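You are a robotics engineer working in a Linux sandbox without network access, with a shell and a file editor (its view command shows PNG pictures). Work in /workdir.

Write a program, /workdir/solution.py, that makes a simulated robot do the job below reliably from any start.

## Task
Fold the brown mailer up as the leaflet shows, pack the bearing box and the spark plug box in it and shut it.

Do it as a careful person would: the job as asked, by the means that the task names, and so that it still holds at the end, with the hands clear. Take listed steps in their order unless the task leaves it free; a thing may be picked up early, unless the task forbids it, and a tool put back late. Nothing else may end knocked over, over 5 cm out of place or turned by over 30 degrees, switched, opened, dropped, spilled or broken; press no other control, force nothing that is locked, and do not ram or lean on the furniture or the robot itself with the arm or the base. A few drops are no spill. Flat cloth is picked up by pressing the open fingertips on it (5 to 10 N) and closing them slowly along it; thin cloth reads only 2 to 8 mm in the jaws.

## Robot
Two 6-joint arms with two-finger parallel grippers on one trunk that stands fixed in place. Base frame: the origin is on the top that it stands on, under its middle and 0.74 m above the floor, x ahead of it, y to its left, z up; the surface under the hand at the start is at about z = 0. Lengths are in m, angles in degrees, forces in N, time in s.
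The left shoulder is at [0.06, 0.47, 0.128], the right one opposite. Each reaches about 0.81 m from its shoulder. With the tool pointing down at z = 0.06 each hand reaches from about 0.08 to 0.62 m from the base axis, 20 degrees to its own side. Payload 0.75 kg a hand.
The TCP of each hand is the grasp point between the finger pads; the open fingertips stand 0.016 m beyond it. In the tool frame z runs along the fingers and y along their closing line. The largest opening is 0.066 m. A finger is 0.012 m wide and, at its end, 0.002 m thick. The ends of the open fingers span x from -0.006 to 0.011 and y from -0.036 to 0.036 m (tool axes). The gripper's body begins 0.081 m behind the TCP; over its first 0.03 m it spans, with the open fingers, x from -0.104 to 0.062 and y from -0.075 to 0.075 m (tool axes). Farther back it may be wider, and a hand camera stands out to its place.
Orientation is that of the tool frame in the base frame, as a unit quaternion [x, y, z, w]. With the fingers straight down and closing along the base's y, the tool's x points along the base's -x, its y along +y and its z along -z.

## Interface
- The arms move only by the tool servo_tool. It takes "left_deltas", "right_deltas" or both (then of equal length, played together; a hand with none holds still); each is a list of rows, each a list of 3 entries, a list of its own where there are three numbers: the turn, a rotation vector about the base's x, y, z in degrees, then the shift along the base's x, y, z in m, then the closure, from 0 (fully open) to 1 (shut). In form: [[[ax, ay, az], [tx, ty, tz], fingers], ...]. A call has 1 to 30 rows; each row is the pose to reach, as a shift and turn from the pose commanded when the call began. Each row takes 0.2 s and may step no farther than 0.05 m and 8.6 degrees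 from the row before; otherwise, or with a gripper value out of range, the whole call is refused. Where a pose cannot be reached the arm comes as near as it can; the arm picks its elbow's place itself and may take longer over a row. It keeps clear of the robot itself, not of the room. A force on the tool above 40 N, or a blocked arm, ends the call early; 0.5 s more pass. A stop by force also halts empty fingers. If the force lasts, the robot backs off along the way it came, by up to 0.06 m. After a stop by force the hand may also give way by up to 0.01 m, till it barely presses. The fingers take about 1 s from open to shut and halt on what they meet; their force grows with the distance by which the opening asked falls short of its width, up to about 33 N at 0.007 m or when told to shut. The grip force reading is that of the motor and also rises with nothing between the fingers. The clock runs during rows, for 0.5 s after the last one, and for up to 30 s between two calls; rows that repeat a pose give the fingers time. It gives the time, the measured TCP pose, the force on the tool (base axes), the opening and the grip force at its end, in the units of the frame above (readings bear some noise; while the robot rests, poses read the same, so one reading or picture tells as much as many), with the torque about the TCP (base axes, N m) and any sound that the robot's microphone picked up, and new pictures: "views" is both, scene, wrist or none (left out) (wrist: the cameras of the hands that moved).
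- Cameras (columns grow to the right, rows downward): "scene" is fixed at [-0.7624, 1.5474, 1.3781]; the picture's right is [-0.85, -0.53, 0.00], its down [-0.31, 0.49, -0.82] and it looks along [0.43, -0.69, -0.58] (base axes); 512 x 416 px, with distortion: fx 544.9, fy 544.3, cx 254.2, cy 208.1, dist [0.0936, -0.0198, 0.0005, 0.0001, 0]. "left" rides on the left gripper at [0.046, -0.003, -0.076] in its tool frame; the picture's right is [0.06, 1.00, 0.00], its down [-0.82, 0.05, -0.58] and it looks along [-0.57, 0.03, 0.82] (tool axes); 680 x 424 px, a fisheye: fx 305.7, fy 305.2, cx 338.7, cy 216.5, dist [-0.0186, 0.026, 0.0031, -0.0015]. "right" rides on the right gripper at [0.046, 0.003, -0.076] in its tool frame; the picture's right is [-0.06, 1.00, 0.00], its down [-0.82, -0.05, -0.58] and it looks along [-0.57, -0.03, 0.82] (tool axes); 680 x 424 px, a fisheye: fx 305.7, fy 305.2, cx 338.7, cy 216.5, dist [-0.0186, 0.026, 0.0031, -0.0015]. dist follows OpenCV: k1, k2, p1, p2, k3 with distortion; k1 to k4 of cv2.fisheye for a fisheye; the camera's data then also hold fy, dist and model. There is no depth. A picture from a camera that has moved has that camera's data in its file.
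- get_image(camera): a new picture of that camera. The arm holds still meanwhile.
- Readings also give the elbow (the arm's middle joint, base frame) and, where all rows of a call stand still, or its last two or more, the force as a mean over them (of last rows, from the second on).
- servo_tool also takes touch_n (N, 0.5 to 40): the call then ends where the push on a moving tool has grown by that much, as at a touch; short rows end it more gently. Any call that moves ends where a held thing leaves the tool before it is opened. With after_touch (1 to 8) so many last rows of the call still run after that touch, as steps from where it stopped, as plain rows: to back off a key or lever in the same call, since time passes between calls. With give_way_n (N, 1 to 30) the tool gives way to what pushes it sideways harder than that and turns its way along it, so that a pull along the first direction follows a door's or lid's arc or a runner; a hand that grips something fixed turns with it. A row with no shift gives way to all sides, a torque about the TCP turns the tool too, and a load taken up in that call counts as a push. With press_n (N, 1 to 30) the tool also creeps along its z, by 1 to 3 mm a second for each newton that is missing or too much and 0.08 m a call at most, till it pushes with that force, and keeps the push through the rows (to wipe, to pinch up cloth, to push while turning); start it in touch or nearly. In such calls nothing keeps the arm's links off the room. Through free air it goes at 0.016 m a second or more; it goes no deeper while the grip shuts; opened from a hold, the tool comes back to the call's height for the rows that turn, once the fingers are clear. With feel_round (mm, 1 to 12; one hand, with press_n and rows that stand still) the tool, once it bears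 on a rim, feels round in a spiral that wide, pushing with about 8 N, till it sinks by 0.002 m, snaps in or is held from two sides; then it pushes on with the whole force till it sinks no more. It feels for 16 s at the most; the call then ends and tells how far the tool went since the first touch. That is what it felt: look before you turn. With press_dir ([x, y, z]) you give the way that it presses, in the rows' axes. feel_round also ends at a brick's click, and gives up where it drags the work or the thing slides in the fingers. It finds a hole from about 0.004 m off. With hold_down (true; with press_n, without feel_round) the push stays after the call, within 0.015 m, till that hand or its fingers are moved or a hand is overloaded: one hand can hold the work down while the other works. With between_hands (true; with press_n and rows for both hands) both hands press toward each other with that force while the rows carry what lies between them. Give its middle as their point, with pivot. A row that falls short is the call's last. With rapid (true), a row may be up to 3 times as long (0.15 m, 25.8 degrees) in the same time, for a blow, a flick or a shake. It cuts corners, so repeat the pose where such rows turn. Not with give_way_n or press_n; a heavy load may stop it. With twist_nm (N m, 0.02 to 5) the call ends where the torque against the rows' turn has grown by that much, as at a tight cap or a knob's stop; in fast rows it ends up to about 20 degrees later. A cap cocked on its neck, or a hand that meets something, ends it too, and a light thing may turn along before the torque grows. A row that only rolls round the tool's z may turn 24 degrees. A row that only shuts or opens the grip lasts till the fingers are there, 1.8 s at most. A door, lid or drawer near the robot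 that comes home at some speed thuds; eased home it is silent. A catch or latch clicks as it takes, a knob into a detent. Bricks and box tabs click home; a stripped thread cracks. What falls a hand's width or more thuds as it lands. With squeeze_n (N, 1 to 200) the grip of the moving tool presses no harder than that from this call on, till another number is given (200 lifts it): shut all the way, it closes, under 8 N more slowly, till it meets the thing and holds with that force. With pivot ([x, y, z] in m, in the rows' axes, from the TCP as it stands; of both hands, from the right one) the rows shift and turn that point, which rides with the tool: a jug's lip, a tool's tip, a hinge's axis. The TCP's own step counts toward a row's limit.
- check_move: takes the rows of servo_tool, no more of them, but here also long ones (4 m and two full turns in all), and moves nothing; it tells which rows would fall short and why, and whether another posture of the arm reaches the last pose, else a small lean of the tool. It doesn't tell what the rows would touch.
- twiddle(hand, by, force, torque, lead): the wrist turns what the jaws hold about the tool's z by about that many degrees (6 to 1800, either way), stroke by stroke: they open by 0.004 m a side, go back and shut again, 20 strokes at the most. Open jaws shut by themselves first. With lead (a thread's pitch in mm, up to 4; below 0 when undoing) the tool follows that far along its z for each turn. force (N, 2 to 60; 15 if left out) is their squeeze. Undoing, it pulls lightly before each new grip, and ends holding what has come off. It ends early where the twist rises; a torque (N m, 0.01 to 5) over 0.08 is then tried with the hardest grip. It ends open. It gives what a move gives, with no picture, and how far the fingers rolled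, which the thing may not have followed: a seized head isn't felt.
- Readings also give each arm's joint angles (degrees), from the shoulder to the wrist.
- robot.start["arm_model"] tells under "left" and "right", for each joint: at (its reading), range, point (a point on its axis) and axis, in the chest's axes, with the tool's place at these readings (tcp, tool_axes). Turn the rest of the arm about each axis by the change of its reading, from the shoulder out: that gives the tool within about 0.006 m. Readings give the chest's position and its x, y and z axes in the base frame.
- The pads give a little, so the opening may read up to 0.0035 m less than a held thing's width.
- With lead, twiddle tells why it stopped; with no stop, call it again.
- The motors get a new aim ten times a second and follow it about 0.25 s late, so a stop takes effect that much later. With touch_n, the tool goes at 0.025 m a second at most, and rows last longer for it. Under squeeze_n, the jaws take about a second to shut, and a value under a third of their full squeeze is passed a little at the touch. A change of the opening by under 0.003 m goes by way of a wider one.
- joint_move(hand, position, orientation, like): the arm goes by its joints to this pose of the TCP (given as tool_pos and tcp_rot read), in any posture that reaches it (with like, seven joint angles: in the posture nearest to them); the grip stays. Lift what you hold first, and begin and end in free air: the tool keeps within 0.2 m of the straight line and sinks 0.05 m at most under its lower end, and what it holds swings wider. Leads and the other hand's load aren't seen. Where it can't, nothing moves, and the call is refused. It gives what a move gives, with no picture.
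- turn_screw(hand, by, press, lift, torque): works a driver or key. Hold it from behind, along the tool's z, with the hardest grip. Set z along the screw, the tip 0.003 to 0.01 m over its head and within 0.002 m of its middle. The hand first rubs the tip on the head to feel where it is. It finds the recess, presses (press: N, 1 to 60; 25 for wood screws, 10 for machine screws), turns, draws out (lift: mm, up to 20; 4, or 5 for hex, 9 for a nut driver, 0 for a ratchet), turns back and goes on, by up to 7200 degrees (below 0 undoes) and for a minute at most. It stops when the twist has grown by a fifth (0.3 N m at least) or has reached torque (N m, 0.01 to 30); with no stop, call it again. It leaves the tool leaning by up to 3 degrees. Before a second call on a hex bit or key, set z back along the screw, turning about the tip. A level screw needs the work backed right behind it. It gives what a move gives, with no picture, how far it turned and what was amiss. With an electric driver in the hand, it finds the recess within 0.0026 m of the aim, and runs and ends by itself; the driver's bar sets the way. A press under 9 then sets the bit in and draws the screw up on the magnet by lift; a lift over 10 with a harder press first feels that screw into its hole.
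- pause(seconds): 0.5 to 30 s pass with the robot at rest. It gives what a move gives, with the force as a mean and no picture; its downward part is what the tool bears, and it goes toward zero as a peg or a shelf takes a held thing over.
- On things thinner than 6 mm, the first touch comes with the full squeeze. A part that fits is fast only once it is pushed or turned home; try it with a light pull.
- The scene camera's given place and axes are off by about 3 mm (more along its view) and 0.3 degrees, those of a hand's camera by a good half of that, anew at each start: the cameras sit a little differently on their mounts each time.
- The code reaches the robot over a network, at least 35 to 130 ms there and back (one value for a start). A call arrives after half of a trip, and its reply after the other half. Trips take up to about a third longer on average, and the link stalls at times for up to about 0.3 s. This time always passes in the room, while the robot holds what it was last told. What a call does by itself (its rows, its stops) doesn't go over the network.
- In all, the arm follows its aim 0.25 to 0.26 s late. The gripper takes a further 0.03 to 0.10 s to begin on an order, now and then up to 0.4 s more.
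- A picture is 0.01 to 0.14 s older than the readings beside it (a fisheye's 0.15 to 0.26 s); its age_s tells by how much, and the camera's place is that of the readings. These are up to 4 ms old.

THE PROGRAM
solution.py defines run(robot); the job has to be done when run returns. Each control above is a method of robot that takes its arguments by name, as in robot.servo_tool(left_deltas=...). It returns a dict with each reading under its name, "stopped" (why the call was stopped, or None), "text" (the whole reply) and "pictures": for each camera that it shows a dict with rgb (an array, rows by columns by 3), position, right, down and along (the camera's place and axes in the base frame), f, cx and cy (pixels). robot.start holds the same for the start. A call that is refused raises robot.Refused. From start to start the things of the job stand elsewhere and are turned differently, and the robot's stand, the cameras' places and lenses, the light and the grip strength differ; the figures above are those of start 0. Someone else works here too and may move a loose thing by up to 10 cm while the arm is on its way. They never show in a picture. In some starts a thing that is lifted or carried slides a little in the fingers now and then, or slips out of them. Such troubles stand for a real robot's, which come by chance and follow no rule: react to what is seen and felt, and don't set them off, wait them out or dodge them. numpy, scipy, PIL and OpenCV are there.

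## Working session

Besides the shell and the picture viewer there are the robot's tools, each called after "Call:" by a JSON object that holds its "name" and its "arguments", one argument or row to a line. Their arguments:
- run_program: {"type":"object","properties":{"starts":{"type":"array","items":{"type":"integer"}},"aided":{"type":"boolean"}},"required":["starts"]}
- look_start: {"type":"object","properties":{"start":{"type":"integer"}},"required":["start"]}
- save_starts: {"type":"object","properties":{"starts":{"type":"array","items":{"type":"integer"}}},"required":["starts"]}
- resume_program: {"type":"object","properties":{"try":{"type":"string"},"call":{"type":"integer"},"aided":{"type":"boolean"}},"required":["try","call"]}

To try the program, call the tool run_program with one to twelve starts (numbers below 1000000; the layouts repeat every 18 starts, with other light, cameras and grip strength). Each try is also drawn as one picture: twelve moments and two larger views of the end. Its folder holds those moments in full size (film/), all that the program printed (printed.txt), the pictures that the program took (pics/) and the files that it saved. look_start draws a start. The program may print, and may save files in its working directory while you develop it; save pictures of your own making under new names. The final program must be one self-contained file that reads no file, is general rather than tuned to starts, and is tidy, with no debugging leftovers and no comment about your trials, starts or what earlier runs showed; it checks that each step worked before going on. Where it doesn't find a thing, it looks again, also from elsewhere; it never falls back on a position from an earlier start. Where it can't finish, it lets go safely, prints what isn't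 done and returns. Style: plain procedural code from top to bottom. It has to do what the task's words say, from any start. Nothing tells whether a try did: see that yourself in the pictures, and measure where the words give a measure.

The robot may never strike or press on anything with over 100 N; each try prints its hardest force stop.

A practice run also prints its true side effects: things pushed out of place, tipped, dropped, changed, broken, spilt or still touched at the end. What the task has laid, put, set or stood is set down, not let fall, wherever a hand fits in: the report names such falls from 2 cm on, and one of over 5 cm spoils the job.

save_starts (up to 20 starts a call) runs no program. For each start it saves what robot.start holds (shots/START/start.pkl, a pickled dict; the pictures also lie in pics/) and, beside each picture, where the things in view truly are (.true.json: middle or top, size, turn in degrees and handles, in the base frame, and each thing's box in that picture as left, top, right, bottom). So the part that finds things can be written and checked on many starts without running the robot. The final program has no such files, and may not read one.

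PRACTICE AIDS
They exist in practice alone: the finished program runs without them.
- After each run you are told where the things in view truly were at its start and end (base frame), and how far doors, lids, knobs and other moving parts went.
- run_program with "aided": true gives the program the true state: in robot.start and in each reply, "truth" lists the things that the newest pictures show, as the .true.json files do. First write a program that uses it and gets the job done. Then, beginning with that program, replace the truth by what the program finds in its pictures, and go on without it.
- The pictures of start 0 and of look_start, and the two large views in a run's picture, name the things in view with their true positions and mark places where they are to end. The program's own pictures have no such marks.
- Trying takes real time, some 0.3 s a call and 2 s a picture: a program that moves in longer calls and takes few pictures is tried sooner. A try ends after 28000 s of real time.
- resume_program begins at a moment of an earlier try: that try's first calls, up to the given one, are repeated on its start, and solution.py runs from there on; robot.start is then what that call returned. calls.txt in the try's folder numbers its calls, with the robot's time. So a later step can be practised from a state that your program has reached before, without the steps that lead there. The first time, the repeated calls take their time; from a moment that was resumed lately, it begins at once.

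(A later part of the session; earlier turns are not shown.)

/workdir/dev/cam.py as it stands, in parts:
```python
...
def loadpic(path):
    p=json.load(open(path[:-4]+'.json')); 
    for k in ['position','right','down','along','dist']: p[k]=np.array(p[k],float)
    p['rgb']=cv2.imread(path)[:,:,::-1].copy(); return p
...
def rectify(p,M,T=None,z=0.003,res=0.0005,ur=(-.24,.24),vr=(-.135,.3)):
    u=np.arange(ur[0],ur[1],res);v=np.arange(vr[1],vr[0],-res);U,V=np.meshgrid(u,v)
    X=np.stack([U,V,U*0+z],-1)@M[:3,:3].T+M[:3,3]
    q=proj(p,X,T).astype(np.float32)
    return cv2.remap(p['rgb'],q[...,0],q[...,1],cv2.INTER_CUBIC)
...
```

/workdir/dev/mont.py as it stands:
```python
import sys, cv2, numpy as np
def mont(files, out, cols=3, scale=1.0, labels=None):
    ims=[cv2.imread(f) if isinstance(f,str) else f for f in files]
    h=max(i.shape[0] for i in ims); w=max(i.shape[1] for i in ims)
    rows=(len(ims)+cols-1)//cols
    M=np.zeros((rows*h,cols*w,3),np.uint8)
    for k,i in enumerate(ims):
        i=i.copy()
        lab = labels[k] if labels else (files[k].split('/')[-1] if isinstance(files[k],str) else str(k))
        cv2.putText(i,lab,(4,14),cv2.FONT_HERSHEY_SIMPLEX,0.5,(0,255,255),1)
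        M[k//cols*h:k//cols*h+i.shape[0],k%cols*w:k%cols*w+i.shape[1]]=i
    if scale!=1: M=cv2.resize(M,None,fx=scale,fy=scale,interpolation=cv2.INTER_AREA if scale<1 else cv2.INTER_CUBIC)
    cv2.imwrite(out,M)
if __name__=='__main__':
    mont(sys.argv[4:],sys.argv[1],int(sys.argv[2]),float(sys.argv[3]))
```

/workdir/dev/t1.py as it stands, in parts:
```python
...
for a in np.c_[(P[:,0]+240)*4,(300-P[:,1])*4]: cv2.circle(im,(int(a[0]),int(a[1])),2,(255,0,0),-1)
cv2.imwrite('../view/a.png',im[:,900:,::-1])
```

```bash
cd /workdir/dev; cat > t4.py <<'E'
from cam import *
from mont import mont
ims=[]
for s in range(18):
    p=loadpic(f'../shots/{s}/pics/000_scene.png')
    M=np.eye(4); M[:3,:3]=Rot.from_euler('z',-90,degrees=True).as_matrix()
    im=np.ascontiguousarray(rectify(p,M,z=0,res=0.0025,ur=(-.56,.56),vr=(-.25,.6))[:,:,::-1])
    im=np.clip(im*1.3,0,255).astype(np.uint8)
    for x in np.arange(-.2,.6,.1):
        r=int((.6-x)/.0025); cv2.line(im,(0,r),(448,r),(255,255,0) if abs(x)<1e-6 else (120,120,60),1); cv2.putText(im,f'{x:.1f}',(420,r),0,0.35,(0,255,255))
    cv2.line(im,(224,0),(224,340),(255,255,0),1)
    ims.append(im)
mont(ims,'../view/a.png',4)
E
python3 t4.py
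```

```text
(no output)
```

View /workdir/view/a.png

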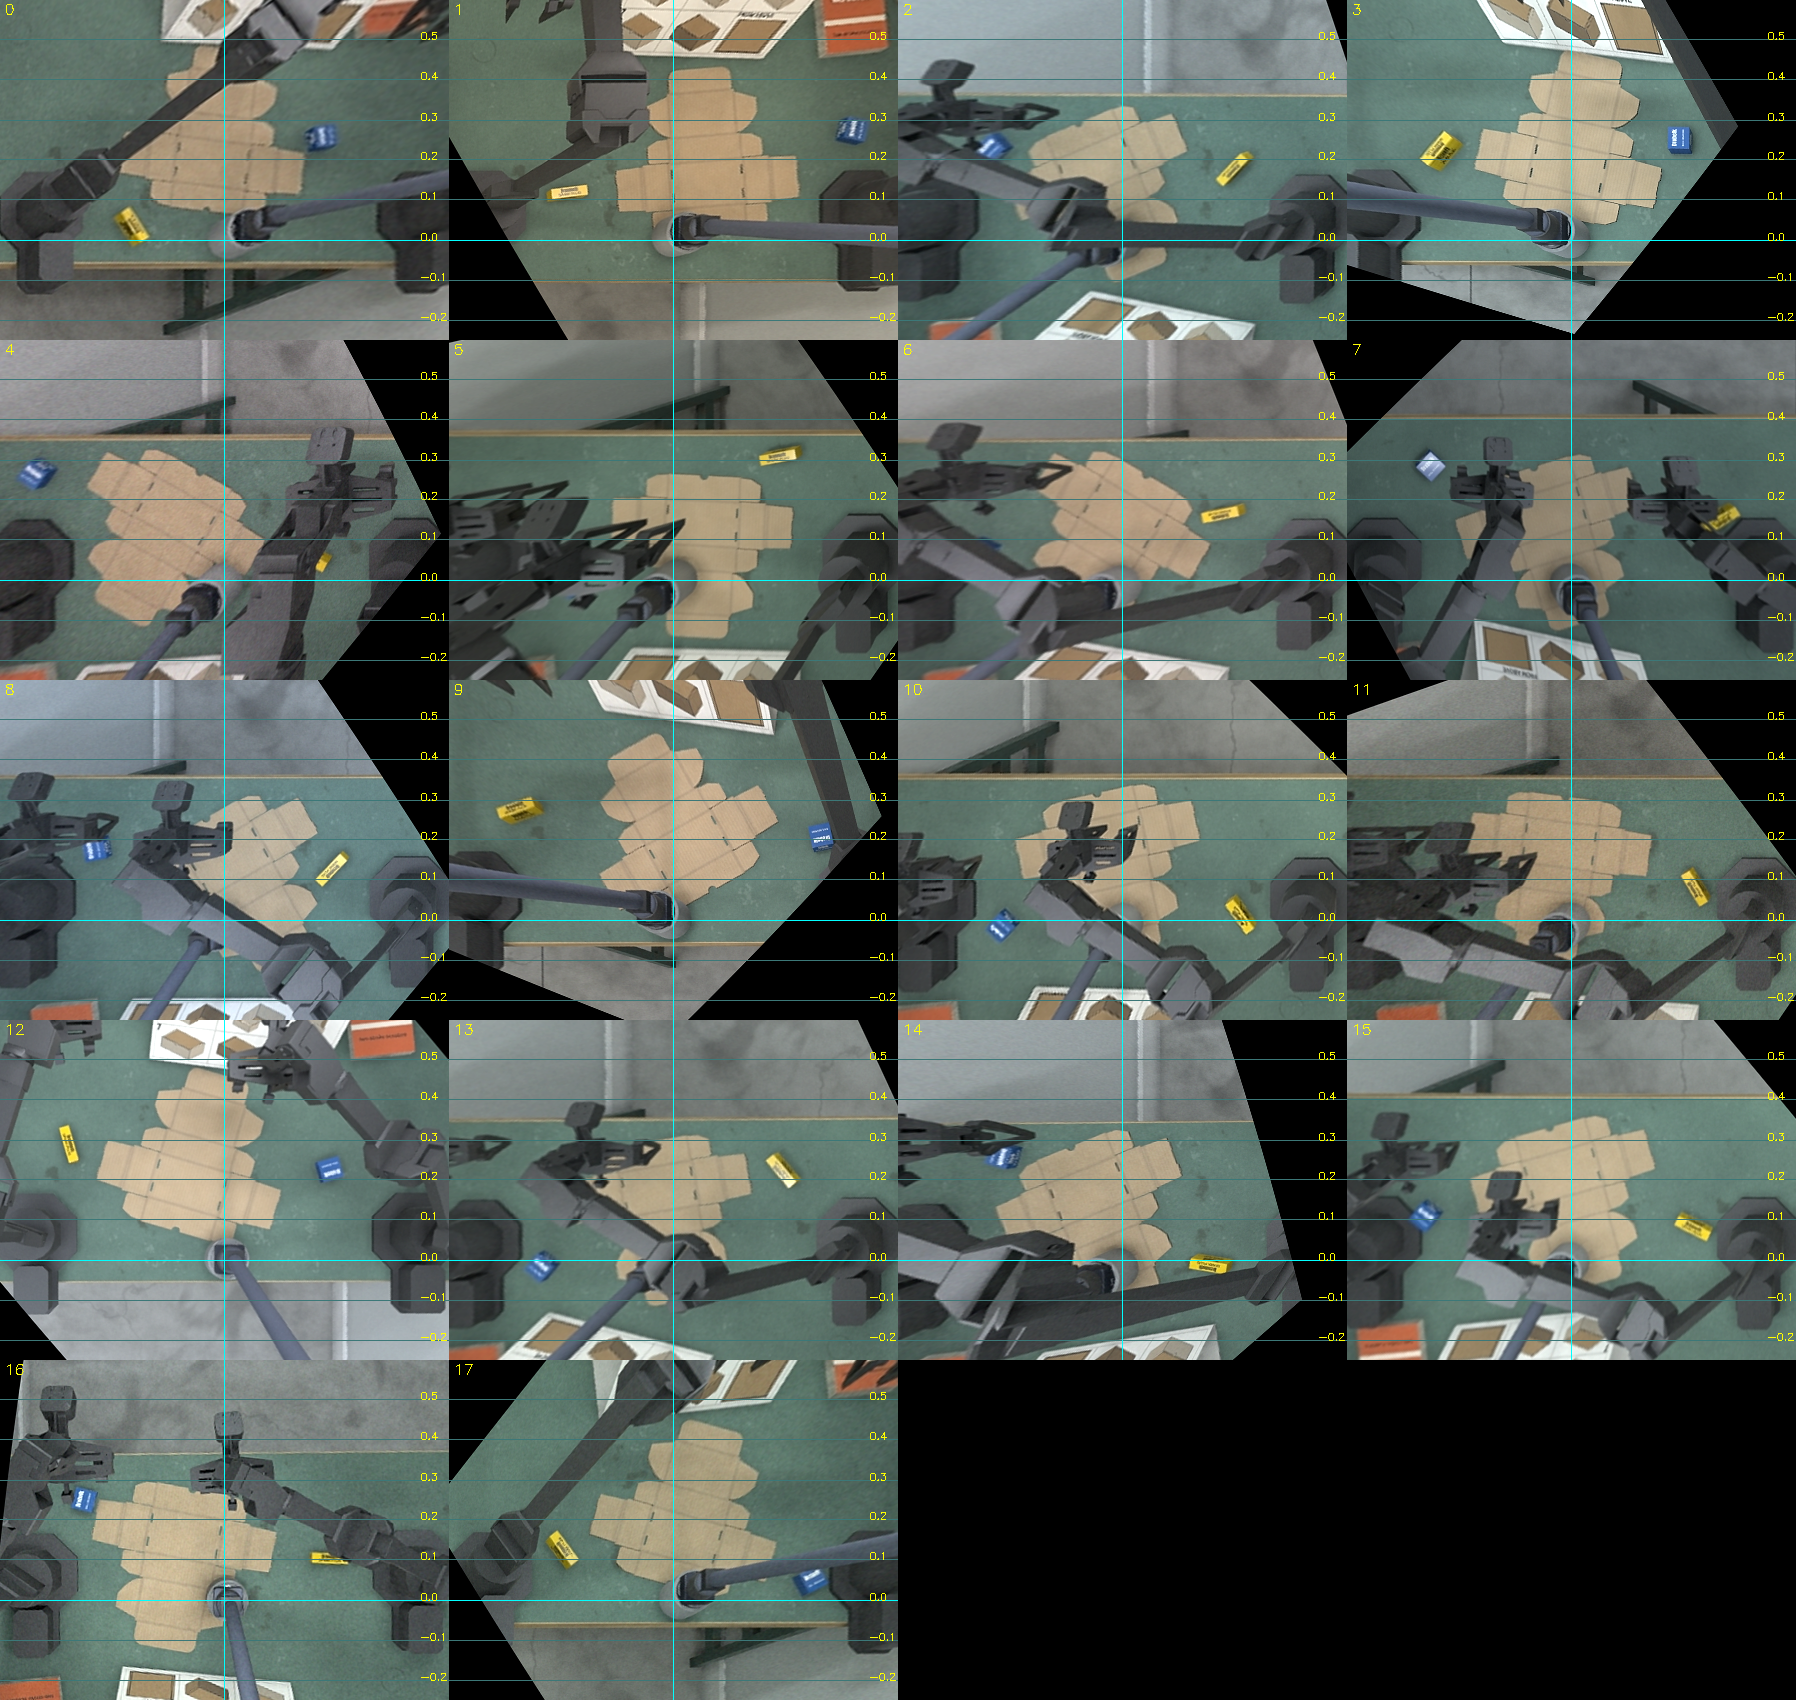

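```bash
cd /workdir && ls -la . src dev runs && cat src/10_motion.py
```

```text
.:
total 52
drwxr-xr-x 10 agent agent  4096 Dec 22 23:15 .
drwxr-xr-x 22 root  root   4096 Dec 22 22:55 ..
drwxr-xr-x  2 agent agent  4096 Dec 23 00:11 __pycache__
drwxr-xr-x  3 agent agent  4096 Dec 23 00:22 dev
drwxr-xr-x  2 agent agent  4096 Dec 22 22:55 pics
drwxr-xr-x 13 agent agent  4096 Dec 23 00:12 runs
drwxr-xr-x 20 agent agent  4096 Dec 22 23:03 shots
-rw-r--r--  1 agent agent 11302 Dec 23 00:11 solution.py
drwxr-xr-x  2 agent agent  4096 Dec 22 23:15 src
drwxr-xr-x  3 agent agent  4096 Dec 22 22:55 start0
drwxr-xr-x  2 agent agent  4096 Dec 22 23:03 view

dev:
total 1824
drwxr-xr-x  3 agent agent    4096 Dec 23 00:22 .
drwxr-xr-x 10 agent agent    4096 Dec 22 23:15 ..
drwxr-xr-x  2 agent agent    4096 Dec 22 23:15 __pycache__
-rw-r--r--  1 agent agent 1779525 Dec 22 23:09 avg.png
-rwxr-xr-x  1 agent agent     118 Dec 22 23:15 b.sh
-rw-r--r--  1 agent agent   19536 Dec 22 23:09 cal3.pkl
-rw-r--r--  1 agent agent    2707 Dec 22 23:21 cam.py
-rw-r--r--  1 agent agent    2369 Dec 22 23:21 devlib.py
-rw-r--r--  1 agent agent     679 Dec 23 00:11 exp.py
-rw-r--r--  1 agent agent    2717 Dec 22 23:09 flat.py
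-rw-r--r--  1 agent agent     894 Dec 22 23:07 kin.py
-rwxr-xr-x  1 agent agent     103 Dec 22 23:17 l.sh
-rw-r--r--  1 agent agent     834 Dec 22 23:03 mont.py
-rwxr-xr-x  1 agent agent     175 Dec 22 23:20 p.sh
-rw-r--r--  1 agent agent    1438 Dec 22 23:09 t1.py
-rw-r--r--  1 agent agent    1817 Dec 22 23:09 t2.py
-rw-r--r--  1 agent agent     876 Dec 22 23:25 t3.py
-rw-r--r--  1 agent agent     621 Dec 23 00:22 t4.py

runs:
total 52
drwxr-xr-x 13 agent agent 4096 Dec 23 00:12 .
drwxr-xr-x 10 agent agent 4096 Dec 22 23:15 ..
drwxr-xr-x  3 agent agent 4096 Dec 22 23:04 002_start7
drwxr-xr-x  4 agent agent 4096 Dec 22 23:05 003_start3
drwxr-xr-x  4 agent agent 4096 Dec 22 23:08 004_start3
drwxr-xr-x  4 agent agent 4096 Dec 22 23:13 005_start6
drwxr-xr-x  4 agent agent 4096 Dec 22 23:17 006_start7
drwxr-xr-x  4 agent agent 4096 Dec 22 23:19 007_start7
drwxr-xr-x  4 agent agent 4096 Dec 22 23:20 008_start7
drwxr-xr-x  4 agent agent 4096 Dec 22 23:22 009_start7
drwxr-xr-x  4 agent agent 4096 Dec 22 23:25 010_start7
drwxr-xr-x  4 agent agent 4096 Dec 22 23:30 011_start7
drwxr-xr-x  4 agent agent 4096 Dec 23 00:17 012_start7

src:
total 20
drwxr-xr-x  2 agent agent 4096 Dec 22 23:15 .
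drwxr-xr-x 10 agent agent 4096 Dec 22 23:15 ..
-rw-r--r--  1 agent agent 8254 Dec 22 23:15 10_motion.py
import numpy as np
import cv2
from scipy.ndimage import map_coordinates
from scipy.spatial.transform import Rotation

HANDS = ("left", "right")
JOINTS = [0, 1, 3, 4, 5, 6]                    # the third listed joint is rigid
FRICTION = np.radians([0.2, 0.75, 0.45, 0.25, 0.25, 0.25])   # half width of each joint's dead band
OPEN_WIDTH = 0.066
TIP = 0.016                                    # fingertips beyond the TCP
X, Y, Z = np.eye(3)

S = {}                                         # what is known of the robot and the mailer


class Failed(Exception):
    """A step of the job could not be done."""


# ---------------------------------------------------------------- geometry

def unit(v):
    v = np.asarray(v, float)
    return v / np.linalg.norm(v)


def turn(vector):
    return cv2.Rodrigues(np.asarray(vector, float))[0]


def turn_vector(R):
    return Rotation.from_matrix(R).as_rotvec()


def frame(R=np.eye(3), p=(0, 0, 0)):
    T = np.eye(4)
    T[:3, :3], T[:3, 3] = R, p
    return T


def inverse(T):
    return frame(T[:3, :3].T, -T[:3, :3].T @ T[:3, 3])


def apply(T, points):
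    return np.asarray(points, float) @ T[:3, :3].T + T[:3, 3]


def hinge(axis, point, angle):
    R = turn(np.asarray(axis) * angle)
    return frame(R, point - R @ point)


def nudge(six):
    return frame(turn(six[:3]), six[3:])


def blend(A, B, t):
    """The pose part of the way from A to B, with the fingertips on a straight line."""
    R = turn(turn_vector(B[:3, :3] @ A[:3, :3].T) * t) @ A[:3, :3]
    tip = (1 - t) * apply(A, Z * TIP) + t * apply(B, Z * TIP)
    return frame(R, tip - R @ Z * TIP)


# ---------------------------------------------------------------- the arms

def forward(arm, q):
    """The tool's pose at joint angles q, and the joints' points and axes."""
    T, points, axes = np.eye(4), [], []
    for axis, point, angle in zip(arm["axes"], arm["points"], q - arm["at"]):
        points.append(apply(T, point))
        axes.append(T[:3, :3] @ axis)
        T = T @ hinge(axis, point, angle)
    return T @ arm["tool"], np.array(points), np.array(axes)


def jacobian(T, points, axes):
    return np.vstack([np.cross(axes, T[:3, 3] - points).T, axes.T])


def solve_joints(arm, goal, q):
    """Joint angles near q for the pose goal, and by how much (m) they miss it."""
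    weight = np.array([1, 1, 1, 0.2, 0.2, 0.2])
    for _ in range(40):
        T, points, axes = forward(arm, q)
        error = np.r_[goal[:3, 3] - T[:3, 3], turn_vector(goal[:3, :3] @ T[:3, :3].T)] * weight
        if np.linalg.norm(error) < 2e-5:
            break
        J = jacobian(T, points, axes) * weight[:, None]
        step = np.linalg.solve(J.T @ J + 1e-5 * np.eye(6), J.T @ error)
        q = np.clip(q + step * min(1, 0.3 / np.abs(step).max()), *arm["limits"])
    return q, np.linalg.norm(error)


def read_pose(reply, hand):
    return frame(Rotation.from_quat(reply[hand + "_tcp_rot"]).as_matrix(), reply[hand + "_tool_pos"])


def note_reading(reply):
    S["reply"] = reply
    for hand in HANDS:
        arm = S[hand]
        q = np.radians(reply[hand + "_joint angles"])[JOINTS]
        arm["q"] = solve_joints(arm, read_pose(reply, hand), q)[0]
        arm["opening"] = reply[hand + "_opening"]


def set_up_arms(robot):
    S["robot"] = robot
    chest = np.array(robot.start["chest position"])
    for hand in HANDS:
        model = robot.start["arm_model"][hand]
        tool = Rotation.from_matrix(np.array(model["tool_axes"]).T).as_matrix()
        limits = np.radians(model["range"])[JOINTS]
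        S[hand] = dict(at=np.radians(model["at"])[JOINTS], points=np.array(model["point"])[JOINTS] + chest,
                       axes=np.array([unit(model["axis"][j]) for j in JOINTS]),
                       tool=frame(tool, model["tcp"] + chest), limits=(limits[:, 0] + 0.02, limits[:, 1] - 0.02),
                       offset=np.zeros(6), closure=0.0, friction=FRICTION.copy())
    note_reading(robot.start)
    for hand in HANDS:
        arm = S[hand]
        arm["aim"], arm["free"] = arm["q"].copy(), arm["q"].copy()
        arm["goal"] = where(hand)


def where(hand):
    """The tool's true pose: the read joint angles with their calibrated offsets."""
    arm = S[hand]
    return forward(arm, arm["q"] + arm["offset"])[0]


def closure_for(opening):
    return float(np.clip(1 - opening / OPEN_WIDTH, 0, 1))


def plan_rows(hand, poses):
    """Joint aims that bring the tool to these poses in spite of the joints' dead bands."""
    arm = S[hand]
    q, aim, aims = arm["free"].copy(), arm["aim"].copy(), []
    for pose in poses:
        wanted, miss = solve_joints(arm, pose, q + arm["offset"])
        if miss > 0.004:
            raise Failed(f"the {hand} hand cannot reach {pose[:3, 3].round(3)}")
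        wanted = wanted - arm["offset"]
        moving = np.abs(wanted - q) > 0.0008
        aim = np.where(moving, wanted + np.sign(wanted - q) * arm["friction"], aim)
        q = np.where(moving, wanted, q)
        aims.append((aim, q))
    return aims


def play(paths, closures=None, free=(), rest=1, **options):
    """Play one pose a row for each hand in paths. Hands in free touch nothing firm at the end."""
    count = max(len(poses) for poses in paths.values())
    plans, grips = {}, {}
    for hand, poses in paths.items():
        aims = plan_rows(hand, poses)
        plans[hand] = aims + aims[-1:] * (count + rest - len(aims))
        grip = list(np.atleast_1d((closures or {}).get(hand, S[hand]["closure"])))
        grips[hand] = grip + grip[-1:] * (count + rest - len(grip))
    for first in range(0, count + rest, 30):
        rows = {}
        for hand in paths:
            arm = S[hand]
            begin = forward(arm, arm["aim"])[0]
            rows[hand + "_deltas"] = []
            for (aim, q), grip in list(zip(plans[hand], grips[hand]))[first:first + 30]:
                T = forward(arm, aim)[0]
                rows[hand + "_deltas"].append([np.degrees(turn_vector(T[:3, :3] @ begin[:3, :3].T)).tolist(),
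                                               (T[:3, 3] - begin[:3, 3]).tolist(), float(grip)])
                arm["aim"], arm["free"], arm["closure"] = aim, q, float(grip)
        reply = S["robot"].servo_tool(**rows, **{"views": "none", **options})
        note_reading(reply)
        short = [key for key in reply if "out of reach" in key]
        if reply["stopped"] or short:
            for hand in paths:
                arm = S[hand]
                arm["aim"], arm["free"], arm["goal"] = arm["q"].copy(), arm["q"].copy(), where(hand)
            raise Failed(reply["stopped"] or short[0] + ": " + str(reply[short[0]]))
    for hand in paths:
        arm = S[hand]
        arm["goal"] = paths[hand][-1]
        if hand in free:
            arm["aim"], arm["free"] = arm["aim"] + arm["q"] - arm["free"], arm["q"].copy()
    return reply


def fill(start, poses, step):
    """Poses from start through these, spaced by about step (m) or a matching turn."""
    path = []
    for pose in poses:
        shift = np.linalg.norm(apply(pose, Z * TIP) - apply(start, Z * TIP))
        angle = np.degrees(np.linalg.norm(turn_vector(pose[:3, :3] @ start[:3, :3].T)))
        count = int(max(shift / step, angle / min(6.0, 2 + 300 * step)) + 0.999) or 1
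        path += [blend(start, pose, (k + 1) / count) for k in range(count)]
        start = pose
    return path


def move(hand, *poses, step=0.025, opening=None, free=True, **options):
    closures = None if opening is None else {hand: closure_for(opening)}
    return play({hand: fill(S[hand]["goal"], poses, step)}, closures, (hand,) if free else (), **options)


def miss(hand):
    """Where the fingertips are, from where they should be."""
    return apply(where(hand), Z * TIP) - apply(S[hand]["goal"], Z * TIP)


def settle(hand, within=0.0012):
    for _ in range(3):
        if np.linalg.norm(miss(hand)) < within:
            break
        play({hand: [S[hand]["goal"]]}, free=(hand,))


def tool_pose(point, along, camera_side, grasp=(0, 0, TIP)):
    """The tool pointing along, its camera toward camera_side, and its point grasp at point."""
    z = unit(along)
    x = unit(camera_side - z * np.dot(camera_side, z))
    R = np.column_stack([x, np.cross(z, x), z])
    return frame(R, point - R @ grasp)
```

```bash
cd /workdir && cat dev/devlib.py dev/b.sh dev/l.sh dev/p.sh dev/cam.py dev/flat.py dev/exp.py
```

```text
# ---------------------------------------------------------------- DEV
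import pickle, os, sys, time
np.set_printoptions(suppress=True, linewidth=200, precision=1)
def log(*a):
    with open('log.txt','a') as f: print(*a,file=f)
def truth(reply=None):
    return {t['name'].replace('brown mailer ',''):t for t in (reply or S['reply']).get('truth',[])}
def short(n): return ''.join(w[0] for w in n.split()) if ' ' in n else n
def true_base(T=None):
    T=T or truth(); m=T['brown mailer']; return frame(turn(Z*np.radians(m['yaw'])),np.array(m['centre'])*[1,1,0])
def report(tag=''):
    T=truth(); m=T.get('brown mailer',{})
    log(f"{tag} n={S['robot']._calls} t={S['reply']['time']}",m.get('centre'),m.get('yaw'),m.get('tilt'),' '.join(f"{short(n)}={t['now']:.0f}" for n,t in sorted(T.items()) if 'now' in t and abs(t['now'])>1.5),'|',*[f"{h[0]}:{miss(h)*1000}" for h in HANDS],S['reply'].get('sound',''))
class Counter:
    def __init__(s,r,n): s._r=r; s._calls=n; s.start=r.start; s.Refused=r.Refused
    def __getattr__(s,k):
        f=getattr(s._r,k)
        def g(**kw):
            out=f(**kw); s._calls+=1
            if 'truth' in out: S['truth']=out['truth']
            return out
        return g
def checkpoint(name):
    d={k:v for k,v in S.items() if k not in('robot','reply')}; d['calls']=S['robot']._calls
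    pickle.dump(d,open(f'ck_{name}.pkl','wb')); log('checkpoint',name,'call',d['calls'],os.getcwd())
def restore(robot,run,name):
    d=pickle.load(open(f'/workdir/runs/{run}/ck_{name}.pkl','rb')); S.update(d); S['robot']=Counter(robot,d['calls']); S['reply']=robot.start
    if 'left_tool_pos' in robot.start: note_reading(robot.start)
def mm(*p): return np.array(p,float)/1000
def lean(deg,toward):
    a=np.radians(deg); return unit(toward)*np.sin(a)-Z*np.cos(a)
def P(p,along,cam,grasp=(0,0,TIP)): return S['M']@tool_pose(mm(*p),along,np.array(cam,float),grasp)
def snap(*c):
    for n in c or ('scene',): S['robot'].get_image(camera=n)
def park(hand):
    s=1 if hand=='left' else -1
    up=S[hand]['goal'].copy(); up[2,3]=max(up[2,3],0.14)
    move(hand,up,tool_pose(np.array([0.22,s*0.24,0.15]),[0,-s*0.2,-1],np.array([-1.,s,0])))
def wait(t): note_reading(S['robot'].pause(seconds=t))
def low_tip(along,cam,opening):
    T=tool_pose(np.zeros(3),along,np.array(cam,float)); s=-np.sign(T[2,1])
    return (0.0025,s*(opening/2+0.0005),TIP)
#!/bin/bash
cd /workdir; cat src/*.py dev/devlib.py ${1:-dev/exp.py} > solution.py; python3 -m py_compile solution.py
#!/bin/bash
cd /workdir; d=runs/$(ls runs | tail -1); echo $d; tail -${1:-60} $d/log.txt | cut -c1-260
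#!/bin/bash
# last N pictures of the last run
cd /workdir; d=runs/$(ls runs | tail -1); python3 dev/mont.py view/a.png ${2:-2} ${3:-1} $(ls $d/pics/*${4}.png | tail -${1:-4})
import numpy as np, cv2, json, pickle
from scipy.spatial.transform import Rotation as Rot
def loadpic(path):
    p=json.load(open(path[:-4]+'.json')); 
    for k in ['position','right','down','along','dist']: p[k]=np.array(p[k],float)
    p['rgb']=cv2.imread(path)[:,:,::-1].copy(); return p
def camT(p):
    T=np.eye(4); R=np.stack([p['right'],p['down'],p['along']],1); U,_,V=np.linalg.svd(R); T[:3,:3]=U@V; T[:3,3]=p['position']; return T
def projc(p,X):
    d=p['dist']
    if p['model']=='fisheye':
        r=np.hypot(X[...,0],X[...,1])+1e-12; t=np.arctan2(r,X[...,2]); t2=t*t
        s=t*(1+t2*(d[0]+t2*(d[1]+t2*(d[2]+t2*d[3]))))/r
        x,y=X[...,0]*s,X[...,1]*s
    else:
        a,b=X[...,0]/X[...,2],X[...,1]/X[...,2]; r2=a*a+b*b; k=1+r2*(d[0]+r2*(d[1]+r2*d[4]))
        x=a*k+2*d[2]*a*b+d[3]*(r2+2*a*a); y=b*k+d[2]*(r2+2*b*b)+2*d[3]*a*b
    return np.stack([p['f']*x+p['cx'],p['fy']*y+p['cy']],-1)
def proj(p,X,T=None):
    T=camT(p) if T is None else T
    return projc(p,(X-T[:3,3])@T[:3,:3])
def truth(s):
    T={}
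    for c in ['scene','left','right']:
        for t in json.load(open(f'/workdir/shots/{s}/pics/000_{c}.true.json'))['things']: T[t['name']]=t
    return T
REF={'back wall':(0,88.2),'front wall':(0,-87.7),'left back ear':(-115,86.6),'right back ear':(115,86.6),'left front ear':(-115,-86.6),'right front ear':(115,-86.6),'left inner wall':(-194.15,0),'right inner wall':(194.15,0),'left outer wall':(-125,0),'right outer wall':(125,0),'left wall top':(-159.9,0),'right wall top':(159.9,0),'lid':(0,174.7),'left lid wing':(-105.4,174.8),'right lid wing':(105.4,174.8),'tuck flap':(0,257.5)}
def flatpose(T):
    A=[(0,0)];B=[T['brown mailer']['centre'][:2]]
    for n,v in REF.items():
        if 'brown mailer '+n in T: A.append(v);B.append(T['brown mailer '+n]['centre'][:2])
    A=np.array(A)/1000;B=np.array(B);a=A-A.mean(0);b=B-B.mean(0)
    th=np.arctan2((a[:,0]*b[:,1]-a[:,1]*b[:,0]).sum(),(a*b).sum())
    M=np.eye(4);M[:3,:3]=Rot.from_euler('z',th).as_matrix();M[:2,3]=B.mean(0)-M[:2,:2]@A.mean(0);return M
def rectify(p,M,T=None,z=0.003,res=0.0005,ur=(-.24,.24),vr=(-.135,.3)):
    u=np.arange(ur[0],ur[1],res);v=np.arange(vr[1],vr[0],-res);U,V=np.meshgrid(u,v)
    X=np.stack([U,V,U*0+z],-1)@M[:3,:3].T+M[:3,3]
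    q=proj(p,X,T).astype(np.float32)
    return cv2.remap(p['rgb'],q[...,0],q[...,1],cv2.INTER_CUBIC)
def unproj(p,q):
    q=np.atleast_2d(np.array(q,float)); K=np.array([[p['f'],0,p['cx']],[0,p['fy'],p['cy']],[0,0,1]])
    x=(q[:,0]-p['cx'])/p['f'];y=(q[:,1]-p['cy'])/p['fy'];rd=np.hypot(x,y);t=rd.copy();d=p['dist']
    for _ in range(20): t2=t*t; t=rd/(1+t2*(d[0]+t2*(d[1]+t2*(d[2]+t2*d[3]))))
    return np.c_[x/rd*np.sin(t),y/rd*np.sin(t),np.cos(t)]
from cam import *
from scipy.ndimage import map_coordinates
HALF=[(0,-109.5),(7,-112.5),(10,-119.5),(90,-119.5),(90,-117.5),(115.5,-116),(142.5,-101),(142.5,-60),(142.5,-58),(156.3,-58),(156.3,-55),(163.2,-55),(225,-51),(225,-41),(227.5,-39),(227.5,-21),(225,-19),(225,19),(227.5,21),(227.5,39),(225,41),(225,51),(163.2,55),(156.3,55),(156.3,58),(142.5,58),(142.5,101),(115.5,116),(90,117.5),(86,121),(95,124),(108,133),(122,149),(136.5,172),(136.5,203),(83,222),(83,229.2),(78,229.2),(78,266),(75,277),(69,283.5),(58,286.5),(0,286.5)]
def outline(H=HALF,step=4):
    P=np.array(H+[(-u,v) for u,v in H[::-1]][1:-1],float); pts=[];nr=[]
    for a,b in zip(P,np.roll(P,-1,0)):
        L=np.linalg.norm(b-a)
        if L<8: continue
        n=int((L-4)/step)+1; d=(b-a)/L
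        for t in np.linspace(2.5,L-2.5,n): pts.append(a+d*t); nr.append([d[1],-d[0]])
    return np.array(pts)/1000,np.array(nr)
def feats(p):
    f=cv2.GaussianBlur(p['rgb'].astype(np.float32),(0,0),0.8)
    return (f[...,0]-f[...,1])/(f[...,0]+f[...,1]+8), f.mean(2)
def fitflat(p,C,O=None,verbose=False):
    # C: camera pose in mailer frame
    ch,I=feats(p); pts,nr=O or outline()
    for rng in (40,25,12,6,4,3):
        s=np.arange(-rng-3,rng+3.01,0.5)
        facing=((C[:2,3]-pts)*nr).sum(1)>0
        X=np.c_[pts,np.where(facing,0.0,0.003)]
        q=proj(p,X,C); tq=proj(p,X+np.c_[-nr[:,1],nr[:,0],nr[:,0]*0]*1e-3,C)-q; nq=proj(p,X+np.c_[nr,nr[:,0]*0]*1e-3,C)-q
        n=np.c_[tq[:,1],-tq[:,0]]; n/=np.linalg.norm(n,axis=1)[:,None]; n*=np.sign((n*nq).sum(1))[:,None]
        S=q[:,None]+n[:,None]*s[None,:,None]
        c=map_coordinates(ch,[S[...,1],S[...,0]],order=1,cval=0); i=map_coordinates(I,[S[...,1],S[...,0]],order=1,cval=0)
        g=c[:,:-12]-c[:,12:]; ok=(np.minimum(i[:,:-12],i[:,12:])>50)&(c[:,:-12]>0.02)&(c[:,12:]<-0.04)
        g1=(c[:,4:-8]-c[:,8:-4])*ok; k=g1.argmax(1); good=g1.max(1)>0.04
        w_=np.clip(g1-0.5*g1.max(1)[:,None],0,None)*(abs(np.arange(g1.shape[1])[None]-k[:,None])<5)
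        d=(w_*s[6:-6]).sum(1)/(w_.sum(1)+1e-9)
        tgt=(q*n).sum(1)+d
        for it in range(5):
            def res(C): return ((proj(p,X,C)*n).sum(1)-tgt)[good]
            r=res(C); Jm=[]
            for j in range(6):
                e=np.zeros(6);e[j]=1e-5; Jm.append((res(C@se3(e))-r)/1e-5)
            Jm=np.array(Jm).T; w=1/(1+(r/max(0.6,rng/6))**2)
            C=C@se3(-np.linalg.solve(Jm.T@(Jm*w[:,None])+np.diag([1e2]*3+[1e3]*3),Jm.T@(w*r)))
    r=res(C)
    return C,good.sum(),np.median(abs(r))
def se3(e):
    T=np.eye(4);T[:3,:3]=Rot.from_rotvec(e[:3]).as_matrix();T[:3,3]=e[3:];return T
def toolT(r,h):
    T=np.eye(4);T[:3,:3]=Rot.from_quat(r[h+'_tcp_rot']).as_matrix();T[:3,3]=r[h+'_tool_pos'];return T
def run(robot):
    restore(robot,'011_start7','a'); snap(); S['M']=true_base()
    a=lean(45,X); g=(0.0025,0,TIP)
    def arc(t,r=38): return P((-90-r*np.cos(np.radians(t)),-85,1.5+r*np.sin(np.radians(t))),a,Y,g)
    def away(t):
        move('right',*[arc(k) for k in range(t,49,-5)],P((-150,-85,15),a,Y,g),step=0.006); report('away'); wait(3); report('3s'); wait(20); report('23s')
    away(85)
    for tm,r,w in ((150,38,20),(165,38,0.5),(172,40,0.5),(172,40,20)):
        move('right',P((-135,-85,10),a,Y,g),*[arc(t,r) for t in range(25,tm+1,5)],arc(tm,r),step=0.006); settle('right'); report(f'at {tm}'); wait(w)
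        away(tm)
    snap('right','scene'); checkpoint('a')
```

View /workdir/start0/pics/000_scene.png

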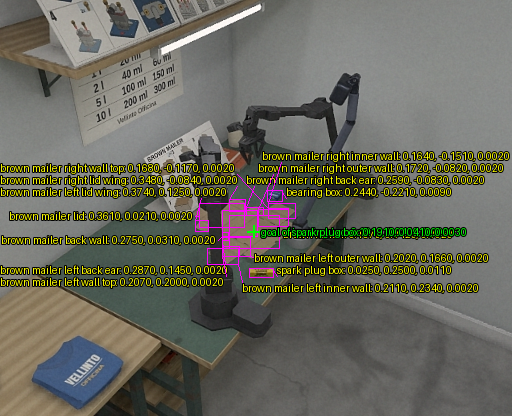

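```bash
cd /workdir && ls runs/012_start7 runs/012_start7/pics | head -50; sed -n '/^def calib/,$p' runs/006_start7/solution.py; cat dev/mont.py; python3 -c "
import json
d=json.load(open('shots/0/pics/000_scene.true.json'))
for t in d['things']: print(t)
" | cut -c1-330
```

```text
runs/012_start7:
calls.txt
ck_a.pkl
film
film.png
log.txt
pics
printed.txt
solution.py

runs/012_start7/pics:
134_scene.json
134_scene.png
135_scene.json
135_scene.png
185_right.json
185_right.png
186_scene.json
186_scene.png
def calib(M):
    for hand,s in zip(HANDS,(1,-1)):
        arm=S[hand]; data=[]
        for p,al,cs in (([0.24,s*0.06,0.14],[-0.2,0,-1],-X),([0.2,s*0.1,0.12],[0,-s*0.3,-1],[-0.3,s,0]),([0.2,s*0.02,0.06],[0,-s*0.5,-1],[-1,s,0])):
            r=move(hand,tool_pose(np.array(p),al,np.array(cs,float)),views='wrist'); pic=r['pictures'][hand]
            C0=flat.camT(pic); TC=inverse(read_pose(r,hand))@C0
            C,n,e=flat.fitflat(pic,inverse(M)@C0); data.append((arm['q'].copy(),M@C@inverse(TC))); log(hand,n,e)
        def res(x):
            o=[]
            for q,T in data:
                F=forward(arm,q+x)[0]; o+=list((F[:3,3]-T[:3,3])*1000)+list(turn_vector(F[:3,:3]@T[:3,:3].T)*200)
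            return np.r_[o,x*10]
        so=least_squares(res,np.zeros(6)); arm['offset']=so.x; log(np.degrees(so.x),so.fun)
        arm['goal']=where(hand); park(hand)
def park(hand):
    s=1 if hand=='left' else -1
    up=S[hand]['goal'].copy(); up[2,3]=max(up[2,3],0.14)
    move(hand,up,tool_pose(np.array([0.22,s*0.24,0.15]),[0,-s*0.2,-1],np.array([-1.,s,0])))
def run(robot):
    set_up_arms(Counter(robot,0))
    sn=int(os.getcwd().split('start')[-1]); M=flat.flatpose(flat.truth(sn%18)); S['M']=M
    park('left'); park('right'); calib(M)
    S['robot'].get_image(camera='scene')
    rng=np.random.default_rng(0)
    for k in range(12):
        move('right',tool_pose(np.array([0.22,-0.1,0.08])+rng.uniform(-1,1,3)*(0.03 if k<6 else 0.008),[0,0.4,-1],np.array([-1.,-1,0])),step=0.01); a=miss('right')*1000; settle('right'); log(a,miss('right')*1000)
    park('right'); checkpoint('cal')
import sys, cv2, numpy as np
def mont(files, out, cols=3, scale=1.0, labels=None):
    ims=[cv2.imread(f) if isinstance(f,str) else f for f in files]
    h=max(i.shape[0] for i in ims); w=max(i.shape[1] for i in ims)
    rows=(len(ims)+cols-1)//cols
    M=np.zeros((rows*h,cols*w,3),np.uint8)
    for k,i in enumerate(ims):
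        i=i.copy()
        lab = labels[k] if labels else (files[k].split('/')[-1] if isinstance(files[k],str) else str(k))
        cv2.putText(i,lab,(4,14),cv2.FONT_HERSHEY_SIMPLEX,0.5,(0,255,255),1)
        M[k//cols*h:k//cols*h+i.shape[0],k%cols*w:k%cols*w+i.shape[1]]=i
    if scale!=1: M=cv2.resize(M,None,fx=scale,fy=scale,interpolation=cv2.INTER_AREA if scale<1 else cv2.INTER_CUBIC)
    cv2.imwrite(out,M)
if __name__=='__main__':
    mont(sys.argv[4:],sys.argv[1],int(sys.argv[2]),float(sys.argv[3]))
{'name': 'brown mailer', 'centre': [0.187, 0.042, 0.002], 'size': [0.186, 0.113, 0.003], 'yaw': -97.0, 'tilt': 0, 'foot_top_z': [0.0, 0.003], 'box': [229, 215, 279, 248]}
{'name': 'bearing box', 'centre': [0.244, -0.221, 0.009], 'size': [0.052, 0.052, 0.018], 'yaw': 7.0, 'tilt': 0, 'foot_top_z': [0.0, 0.018], 'box': [267, 190, 282, 201]}
{'name': 'brown mailer inside', 'top': [0.191, 0.041, 0.003], 'size': [0.142, 0.086], 'yaw': -97.0}
{'name': 'spark plug box', 'centre': [0.025, 0.25, 0.011], 'size': [0.088, 0.024, 0.021], 'yaw': 33.0, 'tilt': 0, 'foot_top_z': [0.0, 0.021], 'box': [249, 268, 273, 277]}
{'name': 'brown mailer left back ear', 'centre': [0.287, 0.145, 0.002], 'handles': [[0.286, 0.165, 0.002]], 'moves': 'turns', 'axis': [0.99, -0.12, 0.0], 'pivot': [0.286, 0.12, 0.002], 'now': 0.0, 'shut_open': [90.0, 0.0], 'box': [222, 232, 228, 240]}
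{'name': 'brown mailer left lid wing', 'centre': [0.374, 0.125, 0.002], 'handles': [[0.388, 0.146, 0.002]], 'moves': 'turns', 'axis': [0.99, -0.12, 0.0], 'pivot': [0.369, 0.102, 0.002], 'now': 0.0, 'shut_open': [90.0, 0.0], 'box': [195, 220, 208, 231]}
{'name': 'brown mailer right back ear', 'centre': [0.259, -0.083, 0.002], 'handles': [[0.253, -0.102, 0.002]], 'moves': 'turns', 'axis': [-0.99, 0.12, 0.0], 'pivot': [0.265, -0.058, 0.002], 'now': 0.0, 'shut_open': [90.0, 0.0], 'box': [246, 207, 263, 215]}
{'name': 'brown mailer left wall top', 'centre': [0.207, 0.2, 0.002], 'moves': 'turns', 'axis': [0.99, -0.12, 0.0], 'pivot': [0.206, 0.197, 0.002], 'now': 0.0, 'shut_open': [90.0, 0.0], 'box': [222, 246, 239, 256]}
{'name': 'brown mailer left outer wall', 'centre': [0.202, 0.166, 0.002], 'moves': 'turns', 'axis': [0.99, -0.12, 0.0], 'pivot': [0.199, 0.134, 0.002], 'now': -0.0, 'shut_open': [90.0, 0.0], 'box': [222, 237, 250, 256]}
{'name': 'brown mailer left inner wall', 'centre': [0.211, 0.234, 0.002], 'handles': [[0.214, 0.257, 0.002]], 'moves': 'turns', 'axis': [0.99, -0.12, 0.0], 'pivot': [0.207, 0.204, 0.002], 'now': 0.0, 'shut_open': [90.0, 0.0], 'box': [207, 248, 238, 264]}
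{'name': 'brown mailer right lid wing', 'centre': [0.348, -0.084, 0.002], 'handles': [[0.357, -0.108, 0.002]], 'moves': 'turns', 'axis': [-0.99, 0.12, 0.0], 'pivot': [0.349, -0.061, 0.002], 'now': 0.0, 'shut_open': [90.0, 0.0], 'box': [229, 199, 245, 211]}
{'name': 'brown mailer right outer wall', 'centre': [0.172, -0.082, 0.002], 'moves': 'turns', 'axis': [-0.99, 0.12, 0.0], 'pivot': [0.176, -0.051, 0.002], 'now': -0.0, 'shut_open': [90.0, 0.0], 'box': [258, 209, 288, 226]}
{'name': 'brown mailer right wall top', 'centre': [0.168, -0.117, 0.002], 'moves': 'turns', 'axis': [-0.99, 0.12, 0.0], 'pivot': [0.168, -0.114, 0.002], 'now': 0.0, 'shut_open': [90.0, 0.0], 'box': [268, 208, 288, 218]}
{'name': 'brown mailer back wall', 'centre': [0.275, 0.031, 0.002], 'moves': 'turns', 'axis': [-0.12, -0.99, 0.0], 'pivot': [0.243, 0.035, 0.002], 'now': -0.0, 'shut_open': [90.0, 0.0], 'box': [222, 210, 257, 236]}
{'name': 'brown mailer right inner wall', 'centre': [0.164, -0.151, 0.002], 'handles': [[0.161, -0.174, 0.002]], 'moves': 'turns', 'axis': [-0.99, 0.12, 0.0], 'pivot': [0.168, -0.12, 0.002], 'now': 0.0, 'shut_open': [90.0, 0.0], 'box': [268, 203, 295, 218]}
{'name': 'brown mailer lid', 'centre': [0.361, 0.021, 0.002], 'moves': 'turns', 'axis': [-0.12, -0.99, 0.0], 'pivot': [0.306, 0.027, 0.002], 'now': -0.0, 'shut_open': [90.0, 0.0], 'box': [199, 203, 244, 227]}
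```

```bash
cd /workdir && ls view shots/7/pics && python3 dev/mont.py view/a.png 2 1 shots/7/pics/000_left.png shots/7/pics/000_right.png shots/0/pics/000_left.png runs/012_start7/pics/185_right.png
```

```text
shots/7/pics:
000_left.json
000_left.png
000_left.true.json
000_right.json
000_right.png
000_right.true.json
000_scene.json
000_scene.png
000_scene.true.json

view:
a.png
b.png
c.png
```

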